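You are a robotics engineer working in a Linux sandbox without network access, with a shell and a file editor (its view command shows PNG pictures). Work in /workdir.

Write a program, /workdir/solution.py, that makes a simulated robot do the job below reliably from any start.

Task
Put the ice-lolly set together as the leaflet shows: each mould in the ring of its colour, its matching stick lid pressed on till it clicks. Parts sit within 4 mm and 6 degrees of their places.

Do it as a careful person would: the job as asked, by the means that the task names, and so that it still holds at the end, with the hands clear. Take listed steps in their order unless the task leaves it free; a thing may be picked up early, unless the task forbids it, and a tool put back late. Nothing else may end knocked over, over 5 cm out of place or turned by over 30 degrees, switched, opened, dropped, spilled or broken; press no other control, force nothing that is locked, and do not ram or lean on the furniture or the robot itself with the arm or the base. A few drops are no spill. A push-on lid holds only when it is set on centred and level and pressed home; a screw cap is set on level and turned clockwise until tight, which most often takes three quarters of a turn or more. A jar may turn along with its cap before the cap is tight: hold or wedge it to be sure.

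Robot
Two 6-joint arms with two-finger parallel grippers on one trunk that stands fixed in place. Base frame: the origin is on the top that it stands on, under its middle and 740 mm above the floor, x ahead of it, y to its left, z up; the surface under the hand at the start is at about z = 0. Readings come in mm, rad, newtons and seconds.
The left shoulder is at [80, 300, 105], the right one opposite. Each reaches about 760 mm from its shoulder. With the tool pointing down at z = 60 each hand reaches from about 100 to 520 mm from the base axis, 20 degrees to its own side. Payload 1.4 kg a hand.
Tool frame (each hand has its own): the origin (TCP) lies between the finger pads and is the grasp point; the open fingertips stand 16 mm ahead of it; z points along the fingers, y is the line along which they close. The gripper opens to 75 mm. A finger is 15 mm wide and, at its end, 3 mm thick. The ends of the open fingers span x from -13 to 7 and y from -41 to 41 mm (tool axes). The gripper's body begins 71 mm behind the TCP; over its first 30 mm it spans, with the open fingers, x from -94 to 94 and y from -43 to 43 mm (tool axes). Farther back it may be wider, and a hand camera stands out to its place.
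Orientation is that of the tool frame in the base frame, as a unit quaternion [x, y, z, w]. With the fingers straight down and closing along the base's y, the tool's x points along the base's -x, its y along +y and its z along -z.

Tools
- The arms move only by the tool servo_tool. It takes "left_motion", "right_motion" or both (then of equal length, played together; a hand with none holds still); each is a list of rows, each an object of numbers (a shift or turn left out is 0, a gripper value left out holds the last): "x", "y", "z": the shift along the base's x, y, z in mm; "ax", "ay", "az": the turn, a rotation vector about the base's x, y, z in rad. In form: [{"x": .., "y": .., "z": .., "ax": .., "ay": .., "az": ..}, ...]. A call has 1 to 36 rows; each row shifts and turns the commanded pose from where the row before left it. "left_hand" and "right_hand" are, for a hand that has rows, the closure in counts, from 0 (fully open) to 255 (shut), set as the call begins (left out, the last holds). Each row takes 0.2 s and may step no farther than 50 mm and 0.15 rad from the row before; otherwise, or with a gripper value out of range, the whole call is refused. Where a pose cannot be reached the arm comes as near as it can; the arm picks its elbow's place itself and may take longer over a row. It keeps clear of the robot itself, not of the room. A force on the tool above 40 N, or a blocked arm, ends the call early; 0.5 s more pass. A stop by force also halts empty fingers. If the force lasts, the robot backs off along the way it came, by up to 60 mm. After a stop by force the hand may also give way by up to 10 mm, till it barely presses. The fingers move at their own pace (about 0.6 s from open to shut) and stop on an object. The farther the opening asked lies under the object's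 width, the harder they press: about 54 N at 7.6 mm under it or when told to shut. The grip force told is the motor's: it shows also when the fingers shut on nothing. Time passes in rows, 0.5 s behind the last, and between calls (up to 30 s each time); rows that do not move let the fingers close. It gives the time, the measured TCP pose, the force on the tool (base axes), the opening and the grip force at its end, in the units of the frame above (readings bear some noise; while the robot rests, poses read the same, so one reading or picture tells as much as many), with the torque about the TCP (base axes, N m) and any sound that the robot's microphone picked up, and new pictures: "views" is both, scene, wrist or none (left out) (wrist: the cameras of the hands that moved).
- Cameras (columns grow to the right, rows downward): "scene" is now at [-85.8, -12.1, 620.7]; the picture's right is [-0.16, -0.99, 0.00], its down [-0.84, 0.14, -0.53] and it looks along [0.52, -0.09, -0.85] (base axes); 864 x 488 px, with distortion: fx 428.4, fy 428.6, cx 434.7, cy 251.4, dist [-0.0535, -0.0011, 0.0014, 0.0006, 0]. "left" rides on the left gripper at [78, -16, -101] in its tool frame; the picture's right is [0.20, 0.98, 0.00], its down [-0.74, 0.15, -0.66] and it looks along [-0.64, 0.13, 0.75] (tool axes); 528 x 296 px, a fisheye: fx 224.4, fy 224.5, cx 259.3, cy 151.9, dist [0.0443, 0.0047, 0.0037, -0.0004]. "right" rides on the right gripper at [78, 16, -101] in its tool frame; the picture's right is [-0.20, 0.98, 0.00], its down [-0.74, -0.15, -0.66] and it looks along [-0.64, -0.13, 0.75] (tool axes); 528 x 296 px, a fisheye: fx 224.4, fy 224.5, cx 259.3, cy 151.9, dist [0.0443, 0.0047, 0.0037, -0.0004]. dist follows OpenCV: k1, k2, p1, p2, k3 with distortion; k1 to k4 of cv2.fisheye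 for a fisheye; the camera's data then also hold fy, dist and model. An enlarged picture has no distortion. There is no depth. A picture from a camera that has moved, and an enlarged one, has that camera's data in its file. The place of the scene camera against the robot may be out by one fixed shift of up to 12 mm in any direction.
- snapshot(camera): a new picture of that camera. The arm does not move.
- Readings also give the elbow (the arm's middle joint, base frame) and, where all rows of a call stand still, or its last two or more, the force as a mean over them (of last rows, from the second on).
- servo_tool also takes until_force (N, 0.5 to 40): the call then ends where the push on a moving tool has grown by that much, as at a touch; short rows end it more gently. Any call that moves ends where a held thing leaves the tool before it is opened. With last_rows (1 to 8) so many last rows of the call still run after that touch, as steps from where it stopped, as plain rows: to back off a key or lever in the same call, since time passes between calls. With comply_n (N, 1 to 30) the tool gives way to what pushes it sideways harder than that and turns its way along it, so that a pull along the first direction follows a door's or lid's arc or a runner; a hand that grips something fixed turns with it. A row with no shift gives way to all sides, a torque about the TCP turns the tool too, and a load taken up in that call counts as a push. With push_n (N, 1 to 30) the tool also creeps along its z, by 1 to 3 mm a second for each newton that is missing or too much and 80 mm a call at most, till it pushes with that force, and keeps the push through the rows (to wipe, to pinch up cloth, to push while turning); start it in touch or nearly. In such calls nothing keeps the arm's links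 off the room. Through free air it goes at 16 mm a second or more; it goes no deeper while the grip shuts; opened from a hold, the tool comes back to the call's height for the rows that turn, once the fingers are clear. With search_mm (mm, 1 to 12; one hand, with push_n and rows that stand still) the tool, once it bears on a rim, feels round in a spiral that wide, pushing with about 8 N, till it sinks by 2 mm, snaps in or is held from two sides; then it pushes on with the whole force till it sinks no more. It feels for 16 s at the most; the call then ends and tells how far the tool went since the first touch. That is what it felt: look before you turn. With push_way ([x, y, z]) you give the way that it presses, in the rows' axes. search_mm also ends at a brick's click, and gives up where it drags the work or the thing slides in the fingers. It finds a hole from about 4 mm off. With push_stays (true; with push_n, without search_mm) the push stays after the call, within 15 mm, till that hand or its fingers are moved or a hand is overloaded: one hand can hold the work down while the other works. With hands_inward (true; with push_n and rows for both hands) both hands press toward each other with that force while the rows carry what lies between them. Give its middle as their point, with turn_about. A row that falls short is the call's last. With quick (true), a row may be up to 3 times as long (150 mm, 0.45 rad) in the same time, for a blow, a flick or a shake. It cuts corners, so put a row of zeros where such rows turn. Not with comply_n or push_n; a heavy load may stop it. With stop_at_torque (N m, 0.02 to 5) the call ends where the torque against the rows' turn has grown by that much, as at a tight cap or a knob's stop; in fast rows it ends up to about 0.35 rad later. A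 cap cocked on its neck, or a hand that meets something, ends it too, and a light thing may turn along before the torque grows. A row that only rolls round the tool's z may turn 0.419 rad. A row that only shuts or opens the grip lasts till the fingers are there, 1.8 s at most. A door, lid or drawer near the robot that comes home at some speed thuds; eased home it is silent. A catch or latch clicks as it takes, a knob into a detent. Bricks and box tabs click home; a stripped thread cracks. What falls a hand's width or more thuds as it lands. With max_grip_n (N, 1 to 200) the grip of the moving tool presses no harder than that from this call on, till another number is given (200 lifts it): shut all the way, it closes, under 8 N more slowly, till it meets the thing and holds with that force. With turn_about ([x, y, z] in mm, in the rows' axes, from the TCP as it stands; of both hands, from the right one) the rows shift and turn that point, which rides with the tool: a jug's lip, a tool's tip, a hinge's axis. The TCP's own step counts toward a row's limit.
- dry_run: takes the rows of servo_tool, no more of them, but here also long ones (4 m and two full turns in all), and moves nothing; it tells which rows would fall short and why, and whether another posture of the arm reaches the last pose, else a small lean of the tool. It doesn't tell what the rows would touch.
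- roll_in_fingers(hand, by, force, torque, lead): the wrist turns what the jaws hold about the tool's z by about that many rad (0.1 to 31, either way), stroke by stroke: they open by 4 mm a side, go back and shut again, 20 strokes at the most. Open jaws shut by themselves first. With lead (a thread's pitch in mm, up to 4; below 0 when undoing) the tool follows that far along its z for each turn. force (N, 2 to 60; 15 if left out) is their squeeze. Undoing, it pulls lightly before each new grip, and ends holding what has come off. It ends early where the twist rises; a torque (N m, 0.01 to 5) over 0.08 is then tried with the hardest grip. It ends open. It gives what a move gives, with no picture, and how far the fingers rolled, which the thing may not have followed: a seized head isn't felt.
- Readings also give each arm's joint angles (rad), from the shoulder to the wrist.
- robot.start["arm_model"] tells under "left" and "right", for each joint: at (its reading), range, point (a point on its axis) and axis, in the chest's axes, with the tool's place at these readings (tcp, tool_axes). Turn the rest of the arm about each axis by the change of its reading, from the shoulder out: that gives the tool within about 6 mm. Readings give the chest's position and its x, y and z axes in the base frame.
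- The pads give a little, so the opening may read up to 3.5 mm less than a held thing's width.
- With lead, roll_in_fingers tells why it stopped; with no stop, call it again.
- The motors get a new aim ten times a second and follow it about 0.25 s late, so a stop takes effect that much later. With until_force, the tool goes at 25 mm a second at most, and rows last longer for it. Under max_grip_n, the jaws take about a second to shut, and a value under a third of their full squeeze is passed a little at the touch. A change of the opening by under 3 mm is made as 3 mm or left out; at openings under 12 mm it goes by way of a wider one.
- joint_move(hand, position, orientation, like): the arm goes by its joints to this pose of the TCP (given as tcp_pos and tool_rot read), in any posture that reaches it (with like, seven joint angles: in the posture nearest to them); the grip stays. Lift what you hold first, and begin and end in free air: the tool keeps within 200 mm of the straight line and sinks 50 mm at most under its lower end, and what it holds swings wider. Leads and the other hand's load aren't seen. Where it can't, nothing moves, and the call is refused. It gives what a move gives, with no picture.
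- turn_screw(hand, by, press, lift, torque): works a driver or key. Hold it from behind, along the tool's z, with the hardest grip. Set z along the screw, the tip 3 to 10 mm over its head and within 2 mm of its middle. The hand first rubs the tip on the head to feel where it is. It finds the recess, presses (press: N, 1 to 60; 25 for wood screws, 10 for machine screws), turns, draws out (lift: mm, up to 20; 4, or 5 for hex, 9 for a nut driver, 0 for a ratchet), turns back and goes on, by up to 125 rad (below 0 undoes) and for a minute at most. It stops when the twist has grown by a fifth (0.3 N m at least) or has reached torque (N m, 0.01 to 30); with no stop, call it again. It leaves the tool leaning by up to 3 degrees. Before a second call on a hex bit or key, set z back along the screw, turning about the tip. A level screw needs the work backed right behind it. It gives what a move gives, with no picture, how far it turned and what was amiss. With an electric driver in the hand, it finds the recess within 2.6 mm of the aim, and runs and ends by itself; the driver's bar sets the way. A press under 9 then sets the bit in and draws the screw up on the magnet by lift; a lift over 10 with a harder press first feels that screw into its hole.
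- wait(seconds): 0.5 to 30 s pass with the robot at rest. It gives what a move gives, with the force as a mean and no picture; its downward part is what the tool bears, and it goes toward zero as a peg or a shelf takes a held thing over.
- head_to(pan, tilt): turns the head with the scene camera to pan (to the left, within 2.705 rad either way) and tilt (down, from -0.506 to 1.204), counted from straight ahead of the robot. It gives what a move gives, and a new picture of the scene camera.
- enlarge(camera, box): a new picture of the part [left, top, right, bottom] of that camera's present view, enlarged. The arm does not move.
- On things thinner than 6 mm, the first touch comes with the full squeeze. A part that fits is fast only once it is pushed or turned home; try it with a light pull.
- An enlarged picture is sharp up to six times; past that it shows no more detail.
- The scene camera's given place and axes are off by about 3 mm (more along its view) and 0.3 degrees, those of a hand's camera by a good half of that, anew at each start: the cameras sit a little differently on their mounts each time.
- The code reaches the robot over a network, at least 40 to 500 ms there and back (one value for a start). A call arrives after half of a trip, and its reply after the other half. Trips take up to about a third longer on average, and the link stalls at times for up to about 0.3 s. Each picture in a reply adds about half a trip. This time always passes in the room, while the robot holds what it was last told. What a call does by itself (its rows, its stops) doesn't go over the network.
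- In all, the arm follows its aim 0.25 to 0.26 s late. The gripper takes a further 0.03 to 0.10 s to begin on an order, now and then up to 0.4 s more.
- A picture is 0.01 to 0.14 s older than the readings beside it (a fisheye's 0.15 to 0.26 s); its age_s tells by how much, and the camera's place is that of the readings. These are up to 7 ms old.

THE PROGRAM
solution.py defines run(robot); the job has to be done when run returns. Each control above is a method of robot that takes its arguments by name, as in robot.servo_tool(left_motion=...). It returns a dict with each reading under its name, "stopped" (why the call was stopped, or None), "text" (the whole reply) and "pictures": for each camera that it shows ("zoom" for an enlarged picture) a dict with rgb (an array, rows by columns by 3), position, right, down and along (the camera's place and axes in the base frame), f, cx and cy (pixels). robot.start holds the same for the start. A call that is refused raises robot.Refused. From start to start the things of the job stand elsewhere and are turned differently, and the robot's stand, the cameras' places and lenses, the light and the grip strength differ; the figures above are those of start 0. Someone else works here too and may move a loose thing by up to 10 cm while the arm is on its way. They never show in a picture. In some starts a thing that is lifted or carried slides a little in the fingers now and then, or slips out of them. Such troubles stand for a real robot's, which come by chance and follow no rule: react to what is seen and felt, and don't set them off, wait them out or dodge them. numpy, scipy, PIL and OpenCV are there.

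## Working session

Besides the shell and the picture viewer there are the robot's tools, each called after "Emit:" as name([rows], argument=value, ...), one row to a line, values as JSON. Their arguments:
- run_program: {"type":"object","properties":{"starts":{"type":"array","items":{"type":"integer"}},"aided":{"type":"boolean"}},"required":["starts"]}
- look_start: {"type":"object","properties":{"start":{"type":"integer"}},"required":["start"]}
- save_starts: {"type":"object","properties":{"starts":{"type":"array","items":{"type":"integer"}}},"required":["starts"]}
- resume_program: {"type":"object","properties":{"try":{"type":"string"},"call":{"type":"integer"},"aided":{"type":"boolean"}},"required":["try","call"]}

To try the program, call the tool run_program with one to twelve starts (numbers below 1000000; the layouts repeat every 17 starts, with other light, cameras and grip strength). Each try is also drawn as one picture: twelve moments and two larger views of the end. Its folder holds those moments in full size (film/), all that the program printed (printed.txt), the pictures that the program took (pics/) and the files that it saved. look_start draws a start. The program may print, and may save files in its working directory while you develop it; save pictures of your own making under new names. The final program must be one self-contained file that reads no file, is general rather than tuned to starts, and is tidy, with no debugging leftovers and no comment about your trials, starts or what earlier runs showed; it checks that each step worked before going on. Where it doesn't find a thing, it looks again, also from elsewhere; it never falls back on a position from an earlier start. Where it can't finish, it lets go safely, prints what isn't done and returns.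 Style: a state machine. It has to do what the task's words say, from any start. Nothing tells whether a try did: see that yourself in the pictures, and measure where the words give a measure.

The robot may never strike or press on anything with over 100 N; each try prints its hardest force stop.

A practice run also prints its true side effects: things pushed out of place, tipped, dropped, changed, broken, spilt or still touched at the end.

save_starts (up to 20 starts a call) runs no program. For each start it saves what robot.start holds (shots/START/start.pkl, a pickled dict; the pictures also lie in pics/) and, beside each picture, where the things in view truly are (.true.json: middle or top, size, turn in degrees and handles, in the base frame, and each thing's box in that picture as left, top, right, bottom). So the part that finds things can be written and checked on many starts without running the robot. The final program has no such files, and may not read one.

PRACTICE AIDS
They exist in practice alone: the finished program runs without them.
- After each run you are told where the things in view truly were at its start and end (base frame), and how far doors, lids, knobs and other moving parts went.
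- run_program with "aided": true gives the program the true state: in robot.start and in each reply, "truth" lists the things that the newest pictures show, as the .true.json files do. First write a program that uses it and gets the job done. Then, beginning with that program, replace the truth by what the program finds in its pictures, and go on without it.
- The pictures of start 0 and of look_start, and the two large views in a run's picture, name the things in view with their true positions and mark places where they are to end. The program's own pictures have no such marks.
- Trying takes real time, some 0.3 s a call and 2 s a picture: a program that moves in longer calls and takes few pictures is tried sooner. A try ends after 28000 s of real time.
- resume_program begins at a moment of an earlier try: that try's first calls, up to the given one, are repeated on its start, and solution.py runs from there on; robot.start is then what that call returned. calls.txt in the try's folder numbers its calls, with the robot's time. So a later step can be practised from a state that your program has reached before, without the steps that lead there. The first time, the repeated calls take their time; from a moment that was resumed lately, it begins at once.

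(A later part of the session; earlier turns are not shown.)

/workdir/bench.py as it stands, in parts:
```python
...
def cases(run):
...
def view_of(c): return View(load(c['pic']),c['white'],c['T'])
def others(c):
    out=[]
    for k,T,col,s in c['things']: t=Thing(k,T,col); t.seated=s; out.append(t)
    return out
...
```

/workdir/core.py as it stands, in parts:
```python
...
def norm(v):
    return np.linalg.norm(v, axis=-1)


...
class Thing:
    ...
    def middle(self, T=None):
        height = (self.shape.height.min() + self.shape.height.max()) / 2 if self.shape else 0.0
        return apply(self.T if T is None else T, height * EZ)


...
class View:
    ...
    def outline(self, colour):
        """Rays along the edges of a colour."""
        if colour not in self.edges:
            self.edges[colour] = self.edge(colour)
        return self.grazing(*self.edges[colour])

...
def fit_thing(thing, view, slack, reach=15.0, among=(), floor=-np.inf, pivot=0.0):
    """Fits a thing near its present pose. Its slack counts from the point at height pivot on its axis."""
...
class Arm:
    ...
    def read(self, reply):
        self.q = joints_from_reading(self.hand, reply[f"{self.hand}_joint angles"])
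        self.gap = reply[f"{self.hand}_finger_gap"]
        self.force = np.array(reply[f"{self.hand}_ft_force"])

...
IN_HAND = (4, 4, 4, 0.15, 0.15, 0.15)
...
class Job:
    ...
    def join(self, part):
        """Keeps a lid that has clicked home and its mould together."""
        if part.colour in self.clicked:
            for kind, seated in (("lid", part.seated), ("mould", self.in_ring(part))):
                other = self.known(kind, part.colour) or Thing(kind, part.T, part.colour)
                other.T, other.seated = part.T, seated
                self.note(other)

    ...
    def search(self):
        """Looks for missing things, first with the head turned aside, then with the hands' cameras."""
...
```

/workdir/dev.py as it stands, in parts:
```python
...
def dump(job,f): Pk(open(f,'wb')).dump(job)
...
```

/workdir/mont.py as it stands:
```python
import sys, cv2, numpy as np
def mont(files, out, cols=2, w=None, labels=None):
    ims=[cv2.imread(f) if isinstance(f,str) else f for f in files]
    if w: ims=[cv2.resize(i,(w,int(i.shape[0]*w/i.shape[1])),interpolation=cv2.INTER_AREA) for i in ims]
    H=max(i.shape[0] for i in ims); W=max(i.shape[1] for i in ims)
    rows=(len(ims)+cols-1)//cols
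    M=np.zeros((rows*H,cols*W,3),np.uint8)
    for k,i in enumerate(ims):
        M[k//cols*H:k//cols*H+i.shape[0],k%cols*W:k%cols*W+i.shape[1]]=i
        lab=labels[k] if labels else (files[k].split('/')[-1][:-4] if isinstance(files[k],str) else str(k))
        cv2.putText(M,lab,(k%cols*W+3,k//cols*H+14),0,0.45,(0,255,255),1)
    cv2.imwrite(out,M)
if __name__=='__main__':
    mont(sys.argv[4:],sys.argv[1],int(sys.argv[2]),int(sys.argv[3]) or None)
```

```bash
cd /workdir && cat > t_b.py <<'E'
from bench import *
for run in ('runs/036_start40','runs/036_start39'):
  seen=set()
  for c in cases(run):
    if c['who']!='likeliest' or c['call'] in seen or c['thing'][0]!='lid' or not c['truth']: continue
    seen.add(c['call'])
    if len(seen)%2: continue
    k,T,col=c['thing']; res=[]
    for s in np.arange(0.86,1.09,0.02):
        v=view_of(c); v.focal=v.focal*(s,1); t=Thing(k,T,col)
        f=fit_thing(t,v,IN_HAND,8,others(c)); res.append((np.sum(1/(1+(f.gap/0.3)**2))/len(f.gap),s,norm(t.middle(f.T)-c['truth']['centre'])))
    b=max(res); one=res[7]
    print(run[-2:],c['call'],col,'f',v.focal[1],v.centre,'best s %.2f score %.2f err %.1f | s=1: %.2f err %.1f'%(b[1],b[0],b[2],one[0],one[2]))
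E
python3 t_b.py
```

```text
40 213 yellow f 600.0 [280.1 447.5] best s 0.88 score 0.48 err 2.2 | s=1: 0.37 err 4.6
40 218 yellow f 381.9 [282.7 341.7] best s 1.00 score 0.59 err 4.4 | s=1: 0.59 err 4.4
40 235 orange f 1156.6 [311.5 293.1] best s 1.00 score 0.34 err 2.4 | s=1: 0.34 err 2.4
40 251 orange f 658.3 [249.3 535.9] best s 0.98 score 0.79 err 4.2 | s=1: 0.78 err 2.7
40 259 orange f 481.3 [253.7 411.1] best s 0.98 score 0.63 err 2.4 | s=1: 0.61 err 2.5
40 278 red f 796.5 [245.7 472.3] best s 1.00 score 0.71 err 2.6 | s=1: 0.71 err 2.6
40 287 red f 764.1 [227.7 278.7] best s 1.00 score 0.38 err 1.3 | s=1: 0.38 err 1.3
40 319 red f 598.5 [274.9 438.5] best s 1.00 score 0.67 err 1.3 | s=1: 0.67 err 1.3
40 326 red f 380.3 [273.4 340.9] best s 1.00 score 0.57 err 5.4 | s=1: 0.57 err 5.4
40 347 purple f 933.0 [237.3 301.5] best s 1.06 score 0.26 err 8.6 | s=1: 0.24 err 7.0
40 371 purple f 597.4 [278.5 492.1] best s 0.96 score 0.67 err 2.3 | s=1: 0.60 err 1.2
40 379 purple f 491.4 [296.6 421.7] best s 1.00 score 0.55 err 2.8 | s=1: 0.55 err 2.8
40 399 purple f 501.3 [279.7 426.7] best s 1.00 score 0.64 err 1.2 | s=1: 0.64 err 1.2
40 406 purple f 342.7 [327.1 318.9] best s 1.00 score 0.62 err 1.9 | s=1: 0.62 err 1.9
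40 419 purple f 345.6 [317.3 318.8] best s 1.00 score 0.53 err 2.5 | s=1: 0.53 err 2.5
40 443 blue f 607.1 [303.1 467. ] best s 1.00 score 0.65 err 1.9 | s=1: 0.65 err 1.9
40 458 blue f 774.4 [289.9 582.3] best s 1.00 score 0.87 err 1.4 | s=1: 0.87 err 1.4
40 496 blue f 614.0 [253.7 504.5] best s 1.00 score 0.64 err 3.3 | s=1: 0.64 err 3.3
40 506 blue f 452.4 [252.4 391.1] best s 0.98 score 0.64 err 2.9 | s=1: 0.62 err 2.6
40 524 green f 786.9 [273.3 615.1] best s 1.00 score 0.79 err 2.2 | s=1: 0.79 err 2.2
40 532 green f 695.9 [281.6 451.6] best s 0.98 score 0.56 err 9.9 | s=1: 0.54 err 11.3
40 553 green f 731.4 [282.1 455.5] best s 1.08 score 0.34 err 14.2 | s=1: 0.28 err 16.2
40 560 green f 347.3 [304.8 318.3] best s 1.02 score 0.65 err 4.9 | s=1: 0.63 err 4.5
40 574 green f 346.0 [314.9 318.7] best s 1.00 score 0.70 err 3.3 | s=1: 0.70 err 3.3
39 316 yellow f 604.5 [292.3 447.5] best s 1.00 score 0.65 err 1.5 | s=1: 0.65 err 1.5
39 322 yellow f 385.2 [290.7 344.9] best s 1.00 score 0.65 err 1.9 | s=1: 0.65 err 1.9
39 345 orange f 479.6 [302.1 414.1] best s 0.94 score 0.57 err 7.9 | s=1: 0.48 err 12.4
39 352 orange f 339.5 [336.8 319.1] best s 0.98 score 0.55 err 2.2 | s=1: 0.54 err 2.3
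39 363 orange f 451.8 [287.5 393. ] best s 1.00 score 0.63 err 4.0 | s=1: 0.63 err 4.0
39 373 orange f 321.3 [382.7 319.7] best s 1.00 score 0.64 err 3.3 | s=1: 0.64 err 3.3
39 390 orange f 643.1 [230.9 527. ] best s 0.98 score 0.76 err 1.9 | s=1: 0.73 err 1.1
39 398 orange f 486.3 [241.3 415.7] best s 1.00 score 0.46 err 7.2 | s=1: 0.46 err 7.2
39 411 orange f 489.5 [245.9 417.6] best s 1.00 score 0.68 err 5.9 | s=1: 0.68 err 5.9
39 423 orange f 486.3 [238.2 417.3] best s 1.00 score 0.66 err 5.8 | s=1: 0.66 err 5.8
39 436 orange f 504.4 [247.1 428.9] best s 0.98 score 0.80 err 2.3 | s=1: 0.78 err 2.1
39 456 orange f 501.3 [245.5 425.7] best s 0.92 score 0.71 err 2.3 | s=1: 0.50 err 2.4
39 462 orange f 347.0 [218.4 318.4] best s 1.00 score 0.46 err 8.6 | s=1: 0.46 err 8.6
39 477 orange f 347.0 [218.4 318.4] best s 0.98 score 0.28 err 8.5 | s=1: 0.27 err 8.6
39 493 orange f 346.3 [213.3 318.5] best s 1.00 score 0.64 err 7.9 | s=1: 0.64 err 7.9
39 514 orange f 688.1 [280.3 557.9] best s 0.98 score 0.69 err 2.5 | s=1: 0.67 err 0.4
39 523 orange f 501.8 [286.  423.1] best s 0.96 score 0.51 err 1.8 | s=1: 0.48 err 1.6
39 542 red f 811.1 [260.3 445.9] best s 0.98 score 0.73 err 4.5 | s=1: 0.72 err 3.6
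39 551 red f 749.4 [228.2 280.2] best s 0.98 score 0.35 err 3.4 | s=1: 0.34 err 1.5
39 569 red f 687.1 [281.4 440.8] best s 1.00 score 0.68 err 2.4 | s=1: 0.68 err 2.4
39 575 red f 432.7 [281.3 377.9] best s 1.00 score 0.49 err 2.6 | s=1: 0.49 err 2.6
39 598 purple f 622.2 [316.1 464.8] best s 1.00 score 0.69 err 3.1 | s=1: 0.69 err 3.1
39 623 purple f 814.5 [283.4 408. ] best s 0.92 score 0.29 err 3.2 | s=1: 0.27 err 7.3
39 639 purple f 666.0 [300.9 545. ] best s 1.00 score 0.71 err 2.1 | s=1: 0.71 err 2.1
39 645 purple f 533.1 [286.9 444.6] best s 1.00 score 0.57 err 1.8 | s=1: 0.57 err 1.8
39 661 blue f 749.4 [281.4 604.1] best s 1.00 score 0.83 err 0.9 | s=1: 0.83 err 0.9
39 668 blue f 607.9 [297.6 450.1] best s 1.00 score 0.65 err 2.4 | s=1: 0.65 err 2.4
39 684 green f 744.3 [308.5 603.5] best s 1.00 score 0.74 err 0.9 | s=1: 0.74 err 0.9
39 693 green f 609.4 [294.  445.5] best s 1.00 score 0.55 err 3.0 | s=1: 0.55 err 3.0
```

```bash
cd /workdir && cat > t_b.py <<'E'
from bench import *
import re
from multiprocessing import Pool
cv2.setNumThreads(1)
def one(run):
  gaps={}; out=[]; w={}; cur=None
  for l in open(run+'/log.txt'):
    m=re.search(r'PLAN .* w(\d+) lean (-?\d+)',l)
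    if m: cur=(int(m.group(1)),int(m.group(2)))
    m=re.match(r'\s+#(\d+) .* gap ([\d.]+)',l)
    if m: gaps[int(m.group(1))]=(float(m.group(2)),cur)
  seen=set()
  for c in cases(run):
    if c['who']!='likeliest' or c['call'] in seen or not c['truth'] or c['slack']!=IN_HAND or c['thing'][0]=='plate': continue
    seen.add(c['call']); gap,(w,lean)=gaps[max(n for n in gaps if n<c['call'])]
    if out and out[-1][2]==c['thing'][0]+' '+c['thing'][2] and abs(out[-1][5]-gap)<0.15 and out[-1][3]==w: continue
    k,T,col=c['thing']; res=[]; v0=view_of(c); v0.outline(col); f0=v0.focal.copy()
    for s in np.arange(0.84,1.05,0.02):
        v0.focal=f0*(s,1); t=Thing(k,T,col)
        f=fit_thing(t,v0,IN_HAND,8,others(c)); res.append((np.sum(1/(1+(f.gap/0.3)**2))/max(1,len(f.gap)),s,norm(t.middle(f.T)-c['truth']['centre'])))
    b=max(res); o=res[8]
    out.append((run[-2:],c['call'],k+' '+col,w,lean,gap,round(b[1],2),round(b[0],2),round(o[0],2),round(b[2],1),round(o[2],1)))
  return out
R=sum(Pool(2).map(one,sorted(glob.glob('runs/036_start*'))),[])
pickle.dump(R,open('v/squash.pkl','wb'))
import collections
for kind in ('lid','mould'):
  for w in sorted({r[3] for r in R if r[2].startswith(kind)}):
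    rs=sorted((r for r in R if r[2].startswith(kind) and r[3]==w and r[7]>0.45),key=lambda r:r[5])
    print(kind,w,' '.join(f"{r[5]}:{r[6]:.2f}" for r in rs))
E
time python3 t_b.py
```

```text
lid 8 5.9:1.00 6.1:1.00 6.2:1.00 6.2:1.00 6.2:1.00 6.3:0.98 6.3:1.00 6.3:1.00 6.3:1.00 6.4:1.00 6.5:1.00 6.5:1.00
lid 16 12.9:0.88 12.9:0.88 13.0:0.90 13.1:0.94 13.2:0.88 13.2:0.90 13.3:0.90 13.4:0.90 13.6:0.92 14.4:1.00 14.4:1.00 14.4:0.98 14.4:1.00 14.4:0.98 14.4:0.98 14.4:1.00 14.4:1.00 14.4:1.00 14.5:1.00 14.5:1.00 14.5:1.00 14.5:1.00 14.6:1.00 14.6:1.00 14.6:1.00 14.6:1.00 14.6:1.00 14.6:1.00 14.6:1.00 14.6:1.00 14.6:1.00 14.6:1.00 14.6:1.00 14.6:1.00 14.6:0.98 14.6:1.00 14.6:1.00 14.6:1.00 14.6:1.00 14.6:0.98 14.6:1.00 14.6:1.00 14.6:1.00 14.6:1.00 14.6:1.00 14.6:1.00 14.6:1.00 14.6:1.00 14.6:1.00 14.6:1.00 14.6:0.98 14.7:0.98 14.7:1.00 14.7:1.00 14.7:1.00 14.7:1.00 14.7:1.00 14.7:1.00 14.7:0.98 14.7:1.00
lid 43 36.7:0.88 36.8:0.88 36.9:0.88 36.9:0.88 36.9:0.92 37.0:0.92 37.1:0.92 37.2:0.88 37.2:0.88 37.7:0.92
mould 36 34.7:1.00
mould 42 39.6:0.98 39.6:1.04 39.6:1.00 39.7:1.02 39.8:1.04 39.8:0.98 39.8:1.00 39.9:1.00 39.9:1.00 40.0:1.02 40.0:1.00 40.0:0.98 40.1:1.00 40.1:1.00 40.1:0.98 40.2:1.00 40.3:0.98 40.3:0.94 40.3:1.00 40.3:1.00 40.5:1.00 40.5:0.98 40.5:1.00 40.5:1.00 40.5:1.02 40.5:1.00 40.5:0.98 40.6:0.96 40.6:1.02 40.7:1.00 40.7:1.00 40.7:1.00 40.8:1.00 40.8:0.98 40.8:1.00 40.8:0.96 40.8:1.00 40.9:1.00 40.9:0.98 40.9:1.00 40.9:0.98 41.0:0.98 41.0:1.00 41.0:1.00
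real	0m16.443s
user	0m31.415s
sys	0m0.250s
```

```bash
cd /workdir; python3 - <<'E'
import glob,re
rows=[]
for run in sorted(glob.glob('runs/036_start*')+glob.glob('runs/033_start*')):
    L=open(run+'/log.txt').read().split('\n'); plan=None
    for i,l in enumerate(L):
        m=re.search(r'PLAN (\w+) lid \[(.*?)\] t(\d+).*? (left|right) w(\d+) lean (-?\d+).*at \[(.*?)\] z',l)
        if m: plan=m.groups()
        elif 'PLAN' in l: plan=None
        if plan and l.startswith('> grasp') and plan[4]=='16':
            gaps=[]
            for k in L[i+1:]:
                if k.startswith(('> release','> recover')): break
                g=re.search(r'gap ([\d.]+)',k)
                if g and (not gaps or abs(float(g.group(1))-gaps[-1])>0.25): gaps.append(float(g.group(1)))
            rows.append((gaps[0],run[5:],plan[0],'t'+plan[2],plan[3][0],'lean',plan[5],plan[6].split()[-1],gaps[1:]))
rows.sort()
for r in rows[:30]: print(*r)
print(len(rows)); 
import collections
print(collections.Counter((r[6],r[0]<14.1) for r in rows))
print([ (r[1],r[0],r[8]) for r in rows[30:] if r[8]])
E
```

```text
12.9 033_start16 blue t1 r lean 37 28. [14.4]
12.9 033_start16 yellow t1 r lean 37 28. [14.4]
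12.9 036_start31 orange t70 r lean 38 26. [14.7]
12.9 036_start40 yellow t0 r lean 37 28. [14.3, 14.6]
13.0 033_start15 green t0 r lean 30 28. [14.4]
13.0 036_start37 orange t0 r lean 30 28. [14.5]
13.1 033_start5 orange t71 r lean 75 23.3 [14.5]
13.1 033_start8 yellow t1 r lean 30 28. [14.4, 14.7]
13.1 036_start39 orange t71 r lean 75 29.3 [14.4, 14.7]
13.2 033_start13 orange t71 l lean 68 23.9 [14.6]
13.2 033_start15 yellow t0 r lean 38 28. [14.4]
13.2 036_start36 blue t71 r lean 75 30.3 [14.3, 14.6]
13.2 036_start40 green t0 r lean 30 28. [14.6]
13.4 033_start8 orange t70 r lean 52 25. [13.8, 14.4, 14.7]
13.4 036_start30 orange t70 r lean 60 24.5 [13.1, 14.6]
13.4 036_start38 blue t71 r lean -75 29.3 []
13.6 036_start39 orange t69 l lean 68 23.9 [14.6]
14.4 033_start0 blue t113 r lean 120 17.5 []
14.4 033_start0 green t0 r lean 30 28. []
14.4 033_start0 orange t0 r lean 30 28. []
14.4 033_start0 purple t1 r lean 38 28. []
14.4 033_start0 red t71 r lean 30 26.3 []
14.4 033_start0 yellow t113 r lean 82 17.2 [14.8]
14.4 033_start11 orange t113 r lean 98 14.8 []
14.4 033_start11 purple t0 r lean 30 28. []
14.4 033_start16 green t113 l lean 112 20.1 []
14.4 033_start16 green t71 l lean 45 25.5 []
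14.4 033_start16 orange t112 r lean -60 26.5 []
14.4 033_start16 purple t76 r lean 45 25.5 []
14.4 033_start16 red t113 r lean 113 18.6 []
121
Counter({('30', False): 24, ('38', False): 18, ('75', False): 8, ('37', False): 7, ('60', False): 7, ('45', False): 5, ('30', True): 4, ('52', False): 4, ('68', False): 4, ('37', True): 3, ('75', True): 3, ('120', False): 3, ('98', False): 3, ('83', False): 3, ('-75', False): 3, ('53', False): 3, ('38', True): 2, ('68', True): 2, ('82', False): 2, ('112', False): 2, ('113', False): 2, ('105', False): 2, ('52', True): 1, ('60', True): 1, ('-75', True): 1, ('-60', False): 1, ('-30', False): 1, ('-45', False): 1, ('90', False): 1})
[('033_start8', 14.4, [14.7, 14.4]), ('033_start8', 14.4, [14.7, 14.4]), ('036_start31', 14.4, [14.7]), ('036_start30', 14.5, [0.0]), ('036_start35', 14.6, [0.0]), ('036_start31', 14.7, [14.4]), ('033_start0', 14.8, [0.0])]
```

```bash
cd /workdir && cat src/p1_geometry.py | sed -n 1,110p; sed -n 140,221p src/p2_shapes.py
```

```text
from itertools import combinations, islice, product

import cv2
import numpy as np
from scipy.optimize import least_squares
from scipy.sparse.csgraph import dijkstra
from scipy.spatial.transform import Rotation

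# ---------------------------------------------------------------------------
# Rigid transforms (4 x 4 matrices, mm and rad)
# ---------------------------------------------------------------------------

EX, EY, EZ = np.eye(3)
rad = np.radians


def unit(v):
    v = np.asarray(v, float)
    return v / (np.linalg.norm(v, axis=-1, keepdims=True) + 1e-12)


def norm(v):
    return np.linalg.norm(v, axis=-1)


def wrap(angle):
    return (angle + np.pi) % (2 * np.pi) - np.pi


def angle_between(a, b):
    return float(np.arccos(np.clip(unit(a) @ unit(b), -1, 1)))


def rotvec(T):
    return Rotation.from_matrix(T[..., :3, :3]).as_rotvec()


def pose(position=(0, 0, 0), turn=(0, 0, 0)):
    T = np.eye(4)
    T[:3, :3] = cv2.Rodrigues(np.asarray(turn, float))[0]
    T[:3, 3] = position
    return T


def spin(axis, angle):
    """Turns about one coordinate axis (0, 1 or 2), for any array of angles."""
    angle = np.asarray(angle, float)
    T = np.tile(np.eye(4), angle.shape + (1, 1))
    i, j = (axis + 1) % 3, (axis + 2) % 3
    T[..., i, i] = T[..., j, j] = np.cos(angle)
    T[..., j, i] = np.sin(angle)
    T[..., i, j] = -np.sin(angle)
    return T


def inv(T):
    out = np.array(T, float)
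    out[..., :3, :3] = np.swapaxes(T[..., :3, :3], -1, -2)
    out[..., :3, 3] = -np.einsum("...ij,...j->...i", out[..., :3, :3], T[..., :3, 3])
    return out


def apply(T, points):
    return np.asarray(points, float) @ np.swapaxes(T[..., :3, :3], -1, -2) + (
        T[..., None, :3, 3] if T.ndim > 2 else T[:3, 3])


def shifted(T, shift):
    out = np.array(T, float)
    out[..., :3, 3] += shift
    return out


def turned(T, turn, about):
    """T turned by a rotation vector about a fixed point."""
    return pose(about, turn) @ pose(-np.asarray(about, float)) @ T


def turn_from_to(a, b):
    return unit(np.cross(a, b)) * angle_between(a, b)


def flat_pose(x, y, z, yaw):
    return pose((x, y, z), (0, 0, yaw))


def yaw_of(T):
    return float(np.arctan2(T[1, 0], T[0, 0]))


def axial_pose(origin, axis):
    """Pose of a round part: z along its axis, y level."""
    tilt, yaw = np.arccos(np.clip(unit(axis)[2], -1, 1)), np.arctan2(axis[1], axis[0])
    return shifted(spin(2, yaw) @ spin(1, tilt), origin)


def blend(A, B, shares):
    """Poses on the straight way from A to B."""
    shares = np.asarray(shares, float)[:, None]
    out = np.tile(np.eye(4), (len(shares), 1, 1))
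    out[:, :3, :3] = Rotation.from_rotvec(shares * rotvec(B @ inv(A))).as_matrix() @ A[:3, :3]
    out[:, :3, 3] = A[:3, 3] + shares * (B[:3, 3] - A[:3, 3])
    return out


def step_between(A, B):
    """The shift and the turn that lead from one pose to another."""
    return np.r_[B[:3, 3] - A[:3, 3], rotvec(B @ inv(A))]


SHAPES = {"mould": MOULD, "lid": LID, "closed mould": Round(*LID.pieces[:2], *MOULD.pieces)}
KINDS = ("mould", "lid")
RINGS = {"yellow": (64, 46), "orange": (0, 46), "red": (-64, 46),
         "purple": (64, -46), "blue": (0, -46), "green": (-64, -46)}
COLOURS = tuple(RINGS)
PIN_X, PIN_TOP, PLATE_TOP, MOULD_TOP = 104.0, 68.0, 56.0, 97.0
PIN_RADII = (4.0, 7.0)
LID_HOLES = [(x, y, 15) for x in (47, 122) for y in (-80, 0, 80)]
BOARD_TOP, LID_RACK_TOP = 8.0, 64.0


def board_with_rack(near, far, top, holes):
    boxes = [Box((-155, -140, 0), (155, 140, 8)), Box((near, -120, top - 6), (far, 120, top), holes),
             Box((near, -120, 8), (far, -114, top)), Box((near, 114, 8), (far, 120, top))]
    return [("teal", box, HERE) for box in boxes]


MODELS = {
    "plate": [(None, Box((-118, -76, -6), (118, 76, 0), [xy + (19,) for xy in RINGS.values()]), HERE),
              (None, Box((-26, -4, 0), (26, 4, 28)), HERE)]
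    + [(colour, Round([(0, 27)]), pose(xy + (0,))) for colour, xy in RINGS.items()],
    "stand": [("steel", Box((-120, -78, 4), (120, 78, 12)), HERE)]
    + [(None, Round([(50, 11), (12, 11)], [(PIN_TOP, r), (50, r)]), pose((x, 0, 0)))
       for x, r in zip((-PIN_X, PIN_X), PIN_RADII)],
    "mould rack": board_with_rack(-80, 75, 44, [(x, y, 19) for x in (-45, 40) for y in (-80, 0, 80)]),
    "lid rack": board_with_rack(17.5, 152, LID_RACK_TOP, LID_HOLES),
    "leaflet": [(None, Box((0, -211, 0), (6, 211, 299)), spin(1, rad(28)))],
    "basket": [(None, Box((-155, -76, 0), (155, 76, 92)), HERE), (None, Box((-140, -60, 0), (140, 76, 138)), HERE)],
    "table": [(None, Box((-850, 0, -50), (0, 1220, 0)), HERE), (None, Box((0, -50, 0), (50, 1220, 900)), HERE),
              (None, Box((-1400, -50, 0), (0, 0, 900)), HERE)],
    "robot": [(None, Round([(40, 56), (0, 56)], [(560, 34), (40, 34)]), pose((7, 0, 0)))]
    + [(None, Box((-36, -101, 0), (36, 101, 4)), pose(base)) for base in ARM_BASE.values()],
}


class Thing:
    def __init__(self, kind, T, colour=None):
        self.kind, self.colour, self.T = kind, colour, T
        self.name = f"{colour} {kind}" if colour else kind
        self.shape = SHAPES.get(kind)
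        self.members = [(colour, self.shape, HERE)] if self.shape else MODELS[kind]
        self.sure = True        # its pose has been measured
        self.seated = False     # it is in its place in the set
        self.cleared = False    # it can still be taken once the set is built

    def placed(self, T=None):
        T = self.T if T is None else T
        return [(colour, shape, T @ local) for colour, shape, local in self.members]

    def skin(self, spacing=9.0):
        return np.vstack([apply(local, shape.skin(spacing)) for _, shape, local in self.members if shape.solid])

    def middle(self, T=None):
        height = (self.shape.height.min() + self.shape.height.max()) / 2 if self.shape else 0.0
        return apply(self.T if T is None else T, height * EZ)


class Obstacles:
    """Solid members that spheres have to keep clear of."""

    def __init__(self, members):
        self.solids = []
        for _, shape, T in members:
            if shape.solid:
                corners = np.vstack(shape.corners(T, 12))
                self.solids.append((shape, inv(T), corners.min(0) - 1, corners.max(0) + 1))

    def clearance(self, centres, radii, enough):
        """The least gap of each set of spheres (the last but one axis), counted up to enough."""
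        points = centres.reshape(-1, 3)
        radii = np.broadcast_to(radii, centres.shape[:-1]).ravel()
        gap = np.full(len(points), float(enough))
        if len(points):
            low, high = (points.T - radii - enough).copy(), (points.T + radii + enough).copy()
            least, most = low.min(1), high.max(1)
            for shape, to_local, a, b in self.solids:
                if np.all(least < b) and np.all(most > a):
                    near = np.flatnonzero((low[2] < b[2]) & (low[1] < b[1]) & (high[1] > a[1])
                                          & (low[0] < b[0]) & (high[0] > a[0]))
                    if len(near):
                        gap[near] = np.minimum(gap[near], shape.distance(apply(to_local, points[near])) - radii[near])
        return gap.reshape(centres.shape[:-1]).min(-1)
```

```bash
cd /workdir && awk '/^> choose  call 90$/,/^> unload/' runs/036_start39/log.txt | cut -c1-200 | grep -v -E "drift|PRINT|^> (check|choose)" | head -90
```

```text
  PLAN orange mould [428.6 -88.1  23.4] t73 right w36 lean -45 r1.6 to [ 183.1 -345.    85. ] t0 ways at [ -3.4   0.9 -32.5] z [-0.18, 0.48, -0.86] [[5, -14, 53]] [[0, 0, 3], [18, 17, 3], [18, 17, 18]
> reach orange mould call 90
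   #91 t237.2 r set_fingers 4 {'right_hand': 85} off [ 0.9 -1.  -2.2] 0.9d F [0.0, 0.1, 0.2] gap 49.9
   #92 t244.6 r sweep 33  off [-0.3 -1.2 -0.5] 1.0d F [-2.5, 0.0, -1.0] gap 49.9
  fit28 learn right doubt 7 miss 0.9 marks +6 q [ 0.3  0.7  1.1  1.4 -0.5 -1.1] err [ 0.1 -0.2  0.6 -0.3  0.8  1.4] [ 2.9  0.9 -1.3]
  fit29 reach[0] orange mould at [ 427.8 -129.1   37.6] t73.5 moved [-0.3 -0.3  2.1] 0.7d n=33 share=0.19 | vs truth [-0.2 -2.3  2.5] t75
> approach orange mould call 94
   #95 t249.7 r approach 15 {'until_force': 12} off [-0.6 -0.1 -0.1] 0.4d F [0.4, 0.1, 0.2] gap 49.9
> grasp orange mould call 95
   #96 t251.5 r set_fingers 4 {'right_hand': 255} off [-0.9  0.7  0.6] 0.4d F [-1.7, -1.1, 0.6] gap 34.9
   #97 t254.5 r grasp 11  off [-0.4  0.3  1. ] 0.6d F [-1.2, -0.3, -0.5] gap 34.9
  fit30 measure_hold[0] orange mould at [ 444.9 -108.2   53. ] t74.7 moved [-0.9  3.7 -3.5] 1.3d n=76 share=0.43 | vs truth [ 0.4 -0.3 -0.2] t75
> carry orange mould call 98
   #99 t263.2 r sweep 36  off [0.6 0.9 0.2] 0.9d F [1.0, -0.7, -0.1] gap 34.7
   #100 t266.0 r sweep 10  off [-2.6  3.4  0.3] 0.5d F [-0.1, 0.1, 0.8] gap 34.7
  fit31 measure_hold[0] orange mould at [ 179.8 -341.5  119.3] t0.1 moved [-0.6  0.1  0. ] 0.4d n=94 share=0.58 | vs truth [0.8 1.5 2.8] t1
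> lay_down orange mould call 101
  fit32 learn right doubt 7 miss -1.0 marks +0 q [-1.2  0.1  2.3  1.5 -0.5  0.4] err [ 0.1 -0.2  0.6 -0.3  0.8  1.4] [ 2.9  0.9 -1.3]
   #103 t268.4 r settle 2  off [-0.6 -0.   0.3] 0.4d F [-1.0, 0.8, -0.9] gap 34.7
   #104 t271.3 r lay_down 10 {'until_force': 7} off [-1.   0.   2.4] 0.4d F [0.0, -0.8, 0.5] gap 34.7
> release orange mould call 104
   #105 t273.2 r set_fingers 4 {'right_hand': 24} off [-0.8 -0.7  1.9] 0.3d F [-0.2, 1.2, 1.2] gap 67.8
   #106 t276.6 r release 13  off [ 1.1 -2.3 -0.5] 0.4d F [0.1, -0.8, -0.4] gap 67.8
> verify orange mould call 106
   #107 t284.6 r sweep 36  off [-0.5  0.5 -4.4] 1.6d F [-0.1, -0.3, -1.0] gap 67.8
   #108 t287.3 r sweep 9  off [-0.2  0.7 -2.7] 1.2d F [0.0, 0.1, -1.3] gap 67.8
  fit33 judge orange mould at [ 183.7 -347.8   81.4] t3.6 moved [ 0.6 -2.9 -3.6] 3.6d n=163 share=0.63 | vs truth [ 3.1 -4.1 -4. ] t0
  rests orange mould [ 185.1 -350.1   39. ] t4
  PLAN orange mould [ 185.1 -350.1   39. ] t4 right w42 lean 0 r0.3 to SEAT ways at [-0. -0. -7.] z [0.03, -0.05, -1.0] [[-2, 3, 55]] [[0, 0, 34]] [[0, 0, 66]] [[0, 0, 55]] cpu 0.1
> reach orange mould call 110
   #111 t290.3 r set_fingers 4 {'right_hand': 3} off [-2.3 -0.5 -0.6] 0.5d F [-0.1, -0.9, 0.6] gap 73.8
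   #112 t297.7 r sweep 33  off [-0.1  0.5  0.1] 0.6d F [1.1, -0.4, 0.8] gap 73.8
  fit34 learn right doubt 7 miss -1.0 marks +1 q [-0.5 -0.5  2.1  1.4  0.   0.6] err [ 0.1 -0.2  0.6 -0.3  0.8  1.4] [ 2.9  0.8 -1.1]
  fit35 reach[0] orange mould at [ 182.1 -344.5   85.3] t3.5 moved [-1.6  3.4  3.9] 0.2d n=69 share=0.39 REJECTED | vs truth [ 1.4 -0.7 -0.1] t0
> approach orange mould call 114
   #115 t302.8 r approach 15 {'until_force': 12} off [-1.9  1.  -0.1] 0.6d F [0.3, 1.6, 0.1] gap 73.8
   #116 t304.0 r settle 2  off [-1.8  1.6 -0.4] 0.2d F [-0.9, -1.4, -1.8] gap 73.8
   #117 t305.2 r settle 2  off [-0.4  1.2 -0.1] 0.4d F [-0.9, 0.2, -0.8] gap 73.8
> grasp orange mould call 117
   #118 t307.0 r set_fingers 4 {'right_hand': 255} off [0.1 0.8 0. ] 0.5d F [0.7, 0.8, -0.6] gap 40.6
   #119 t309.6 r grasp 9  off [ 1.7 -0.2  0. ] 0.2d F [-0.2, -0.5, -1.0] gap 40.6
  fit36 measure_hold[1] orange mould at [ 184.2 -345.5  114.7] t23.7 moved [-1.2  2.5 -0.8] 20.6d n=48 share=0.27 | vs truth [  4.7 -15.2  -1.2] t0
> carry orange mould call 120
   #121 t313.7 r sweep 13  off [-0.8 -2.   0.4] 0.6d F [-1.8, 0.2, -0.2] gap 40.6
  fit37 measure_hold[0] orange mould at [ 367.8 -244.3  165.6] t12.6 moved [ 0.5 -1.4  2.2] 13.2d n=84 share=0.55 | vs truth [ 0.8 -4.9 -3.8] t22
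> carry orange mould call 122
   #123 t316.2 r sweep 5  off [-3.6  1.3  1. ] 0.9d F [2.0, 0.0, -0.1] gap 40.6
  fit38 measure_hold[0] orange mould at [ 364.8 -239.4  163.6] t0.7 moved [ 0.3  0.4 -0.4] 0.2d n=79 share=0.40 | vs truth [ 1.4 -5.  -2.9] t10
> seat_mould orange mould call 124
   #125 t318.8 r bring 5  off [-2.2  1.2 -0.3] 0.4d F [0.6, 0.3, -0.5] gap 40.5
   #126 t320.0 r settle 2  off [0.7 0.2 1.1] 0.4d F [0.5, -0.6, 0.1] gap 40.5
  fit39 measure_hold[0] orange mould at [ 367.8 -240.6  152.4] t0.1 moved [-1.   0.2  0.3] 0.3d n=60 share=0.33 | vs truth [ 1.8 -5.7 -3.1] t10
  fit40 seat_mould plate at [ 375.  -195.    55.3] t0.2 moved [ 1.4  0.3 -0.7] 0.3d n=366 share=0.58 | vs truth [ 1.   1.  -0.7] t0
   #128 t322.3 r bring 4  off [-1.8  0.6 -1. ] 0.3d F [1.0, 0.1, 0.4] gap 40.5
   #129 t323.5 r settle 2  off [-0.1 -0.   0.5] 0.2d F [-1.3, 0.5, -0.8] gap 40.5
   #130 t325.3 r bring 11 {'until_force': 7} off [-1.7  1.1 33.5] 0.5d F [-1.8, -1.2, 0.9] gap 40.5 ** stopped in row 5 (right hand): the force on the tool changed by as much as was asked; the command
!! seat_mould Trouble('the orange mould did not go down into its place')
> recover orange mould call 130
   #131 t328.0 r recover 9  off [ 0.6 -0.8 -0.1] 0.6d F [-0.3, 0.1, -0.9] gap 40.5
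   #132 t335.8 r sweep 35  off [ 1.1  0.9 -2.3] 0.5d F [0.5, -0.4, -0.3] gap 40.5
> carry orange mould call 133
   #134 t344.4 r sweep 36  off [ 1.4 -1.4 -0. ] 1.1d F [-1.5, 0.5, -1.4] gap 40.5
  fit41 measure_hold[0] orange mould at [ 369.9 -242.7  163.1] t0.4 moved [ 0.5 -0.5  0.1] 0.6d n=63 share=0.38 | vs truth [ 1.  -4.9 -2.4] t9
> seat_mould orange mould call 135
   #136 t346.9 r bring 5  off [ 0.8 -0.4 -1.3] 0.6d F [-1.0, 0.5, -1.2] gap 40.5
   #137 t348.1 r settle 2  off [ 0.6 -2.2 -1.2] 0.5d F [1.2, 0.1, -0.4] gap 40.5
   #138 t349.4 r settle 2  off [ 0.5 -0.5 -0.8] 0.1d F [1.1, 0.1, 0.3] gap 40.5
  fit42 measure_hold[0] orange mould at [ 369.1 -240.9  150.7] t0.7 moved [0.4 0.5 0.4] 0.6d n=66 share=0.36 | vs truth [ 0.9 -5.4 -2.8] t10
  fit43 seat_mould plate at [ 375.2 -194.1   55.5] t0.2 moved [ 1.6  1.2 -0.5] 0.2d n=297 share=0.53 | vs truth [ 1.2  0.9 -0.5] t0
   #140 t351.7 r bring 4  off [0.1 0.3 0.4] 0.2d F [-0.4, -0.6, -0.9] gap 40.5
   #141 t353.5 r bring 11 {'until_force': 7} off [-2.8  1.  34.4] 0.6d F [-1.0, -0.6, 0.1] gap 40.5 ** stopped in row 5 (right hand): the force on the tool changed by as much as was asked; the command
!! seat_mould Trouble('the orange mould did not go down into its place')
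> recover orange mould call 141
   #142 t356.1 r recover 9  off [ 0.7  0.9 -0.7] 0.1d F [0.1, 0.0, -1.0] gap 40.5
   #143 t364.1 r sweep 36  off [ 2.1  1.5 -1.4] 0.8d F [0.0, -0.4, 0.1] gap 40.5
> carry orange mould call 144
   #145 t372.6 r sweep 35  off [ 1.5 -2.6 -0.4] 1.3d F [-1.6, -0.1, -0.5] gap 40.5
  fit44 measure_hold[0] orange mould at [ 369.5 -243.6  162. ] t1.6 moved [-0.  -0.2 -0.7] 0.5d n=61 share=0.39 | vs truth [ 2.2 -6.5 -3.5] t9
> seat_mould orange mould call 146
   #147 t375.1 r bring 5  off [ 0.5 -2.3 -1. ] 1.0d F [-2.0, 0.8, -0.7] gap 40.5
   #148 t376.3 r settle 2  off [ 0.3 -0.8 -0.7] 0.7d F [-1.9, 0.3, -1.7] gap 40.5
   #149 t377.5 r settle 2  off [ 0.3 -0.1 -0.1] 0.2d F [-0.5, 0.1, -0.1] gap 40.5
  fit45 measure_hold[0] orange mould at [ 368.1 -241.   151.7] t1.5 moved [-0.3  0.1  0.8] 1.6d n=74 share=0.41 | vs truth [ 1.8 -4.9 -2.8] t10
  fit46 seat_mould plate at [ 374.9 -194.7   55.4] t0.3 moved [ 1.3  0.6 -0.6] 0.3d n=311 share=0.46 | vs truth [ 0.9  0.3 -0.6] t0
   #151 t379.8 r bring 4  off [0.3 1.3 1. ] 1.1d F [-0.3, 0.0, -0.2] gap 40.5
   #152 t381.1 r settle 2  off [-0.6  1.9  0.5] 0.5d F [2.1, -0.6, 0.6] gap 40.5
   #153 t382.3 r settle 2  off [-0.1  0.9  0.9] 0.5d F [-1.1, -0.3, -1.2] gap 40.5
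   #154 t383.5 r settle 2  off [ 0.8  0.6 -0.1] 0.3d F [1.3, 0.3, 0.6] gap 40.5
   #155 t385.2 r bring 12 {'until_force': 7} off [-0.4  0.8 35.2] 0.3d F [-2.0, -0.5, 0.2] gap 40.5 ** stopped in row 5 (right hand): the force on the tool changed by as much as was asked; the command
!! seat_mould Trouble('the orange mould did not go down into its place')
```

```bash
cd /workdir/runs/036_start39 && python3 ../../mont.py ../../v/a.png 3 500 fit029.jpg fit033.jpg fit035.jpg fit036.jpg fit037.jpg fit039.jpg
```

```text
(no output)
```

View /workdir/v/a.png

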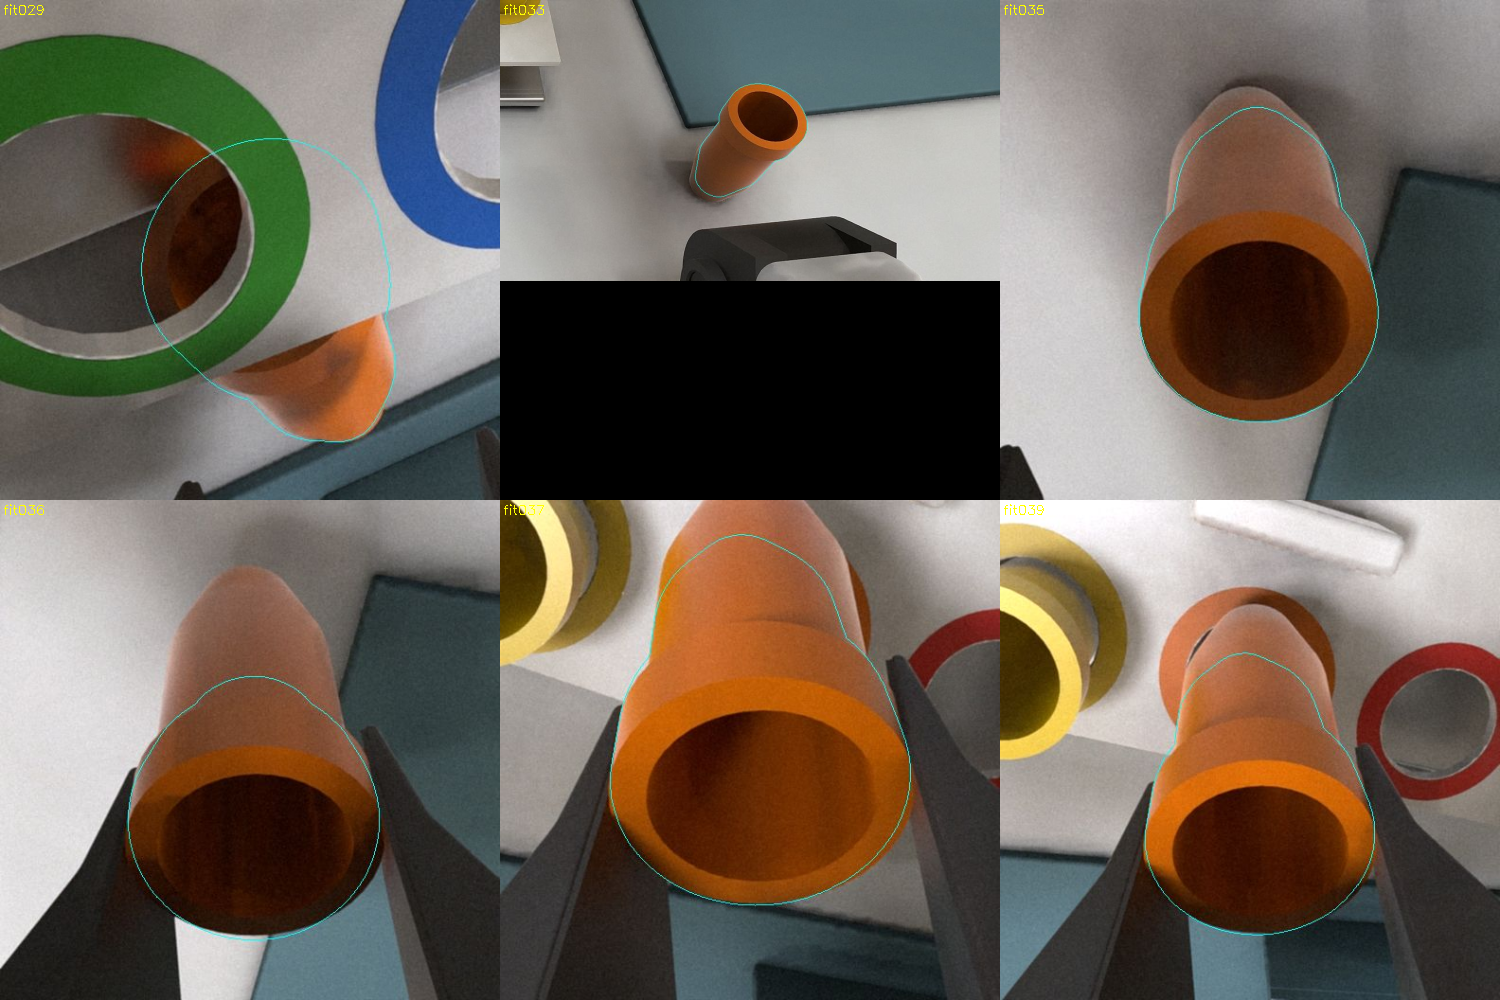

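```bash
cd /workdir && cat > t_stat.py <<'E'
import glob,re,sys,collections,numpy as np
rows=[]
for run in sorted(sum((glob.glob(f'runs/{r}_start*') for r in sys.argv[1:]),[])):
    plan=None; gap=0
    for l in open(run+'/log.txt'):
        m=re.search(r'PLAN .*? (left|right) w(\d+) lean (-?\d+)',l)
        if m: plan=(int(m.group(2)),int(m.group(3)))
        m=re.search(r'gap ([\d.]+)',l)
        if m: gap=float(m.group(1))
        m=re.match(r'\s+fit(\d+) (\w+)(?:\[\d\])? (\w+) (lid|mould) at .*?\] t([\d.]+) moved .*share=([\d.]+)( REJECTED)? \| vs truth \[(.*?)\] t(\d+)',l)
        if m:
            n,who,col,kind,t,share,rej,d,tt=m.groups()
            rows.append((who,kind,col,plan,np.linalg.norm(np.fromstring(d,sep=' ')),abs(float(t)-float(tt)),float(share),bool(rej),run[5:],int(n),gap))
for who in ('reach','measure_hold','seat_lid','judge'):
  for kind in ('mould','lid'):
    R=[r for r in rows if r[0]==who and r[1]==kind]
    if not R: continue
    e=np.array([r[4] for r in R if not r[7]]); print(who,kind,len(R),'rejected',sum(r[7] for r in R),'err pct',np.percentile(e,[50,90,97]).round(1))
    bad=[r for r in R if (r[4]>7.5 or r[5]>7 or r[7]) and not (who=='measure_hold' and kind=='lid' and r[10]<r[3][0]-2.2)]
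    last=None
    for r in bad:
        key=(r[8],r[2],r[3])
        if key!=last: print('    ',r[8],'fit',r[9],r[2],r[3],'err %.0f tilt %.0f share %.2f'%r[4:7],'REJ' if r[7] else '')
        last=key
E
python3 t_stat.py 033 036
```

```text
reach mould 114 rejected 1 err pct [1.9 3.9 4.2]
     033_start5 fit 34 orange (36, -60) err 16 tilt 6 share 0.22 
     036_start30 fit 38 orange (42, 30) err 10 tilt 0 share 0.47 
     036_start30 fit 68 blue (42, 30) err 9 tilt 5 share 0.54 
     036_start39 fit 35 orange (42, 0) err 2 tilt 4 share 0.39 REJ
reach lid 179 rejected 1 err pct [2.2 4.  5.4]
     033_start10 fit 116 purple (16, 75) err 8 tilt 0 share 0.88 
     033_start16 fit 112 red (16, 83) err 44 tilt 0 share 0.21 REJ
measure_hold mould 322 rejected 1 err pct [2.8 5.6 7. ]
     033_start10 fit 47 purple (42, 45) err 8 tilt 0 share 0.66 
     033_start11 fit 50 orange (42, -90) err 5 tilt 5 share 0.19 REJ
     033_start11 fit 73 purple (42, 30) err 8 tilt 1 share 0.28 
     033_start13 fit 64 blue (42, 30) err 8 tilt 2 share 0.59 
     036_start31 fit 68 blue (42, 30) err 8 tilt 3 share 0.20 
     036_start36 fit 39 red (42, 30) err 8 tilt 1 share 0.51 
     036_start39 fit 36 orange (42, 0) err 16 tilt 24 share 0.27 
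measure_hold lid 469 rejected 1 err pct [ 2.9  7.2 10. ]
     033_start13 fit 103 purple (16, 45) err 8 tilt 1 share 0.58 
     033_start16 fit 88 orange (16, -60) err 10 tilt 1 share 0.42 
     033_start16 fit 139 purple (16, 45) err 2 tilt 10 share 0.47 
     033_start8 fit 90 orange (16, 52) err 8 tilt 2 share 0.62 
     036_start36 fit 118 purple (8, 135) err 6 tilt 9 share 0.24 
     036_start39 fit 121 orange (16, 60) err 8 tilt 2 share 0.55 
     036_start39 fit 132 orange (16, 68) err 8 tilt 1 share 0.48 
seat_lid mould 110 rejected 4 err pct [3.1 5.  7.7]
     036_start35 fit 163 blue (16, 83) err 6 tilt 0 share 0.16 REJ
     036_start36 fit 88 orange (16, 82) err 4 tilt 0 share 0.16 REJ
     036_start39 fit 110 orange (16, 75) err 12 tilt 19 share 0.06 REJ
     036_start39 fit 125 orange (16, 60) err 8 tilt 0 share 0.73 
     036_start39 fit 134 orange (16, 68) err 8 tilt 0 share 0.40 
     036_start40 fit 160 green (16, 30) err 8 tilt 15 share 0.29 
judge mould 111 rejected 0 err pct [0.8 2.6 5.7]
     036_start30 fit 60 purple (42, 30) err 9 tilt 0 share 0.64 
     036_start39 fit 49 orange (42, 0) err 10 tilt 6 share 0.56 
judge lid 168 rejected 6 err pct [1.3 2.5 4.2]
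     033_start13 fit 117 yellow (12, 81) err 3 tilt 0 share 0.05 REJ
     033_start13 fit 131 blue (43, -67) err 20 tilt 45 share 0.13 REJ
     036_start31 fit 99 orange (43, -105) err 21 tilt 47 share 0.08 REJ
     036_start35 fit 90 orange (8, -113) err 4 tilt 11 share 0.69 
     036_start35 fit 145 blue (43, -67) err 25 tilt 43 share 0.07 REJ
     036_start35 fit 156 blue (43, -90) err 22 tilt 40 share 0.10 REJ
     036_start39 fit 113 orange (16, 75) err 8 tilt 3 share 0.81 
     036_start40 fit 112 purple (16, -75) err 20 tilt 40 share 0.09 REJ
```

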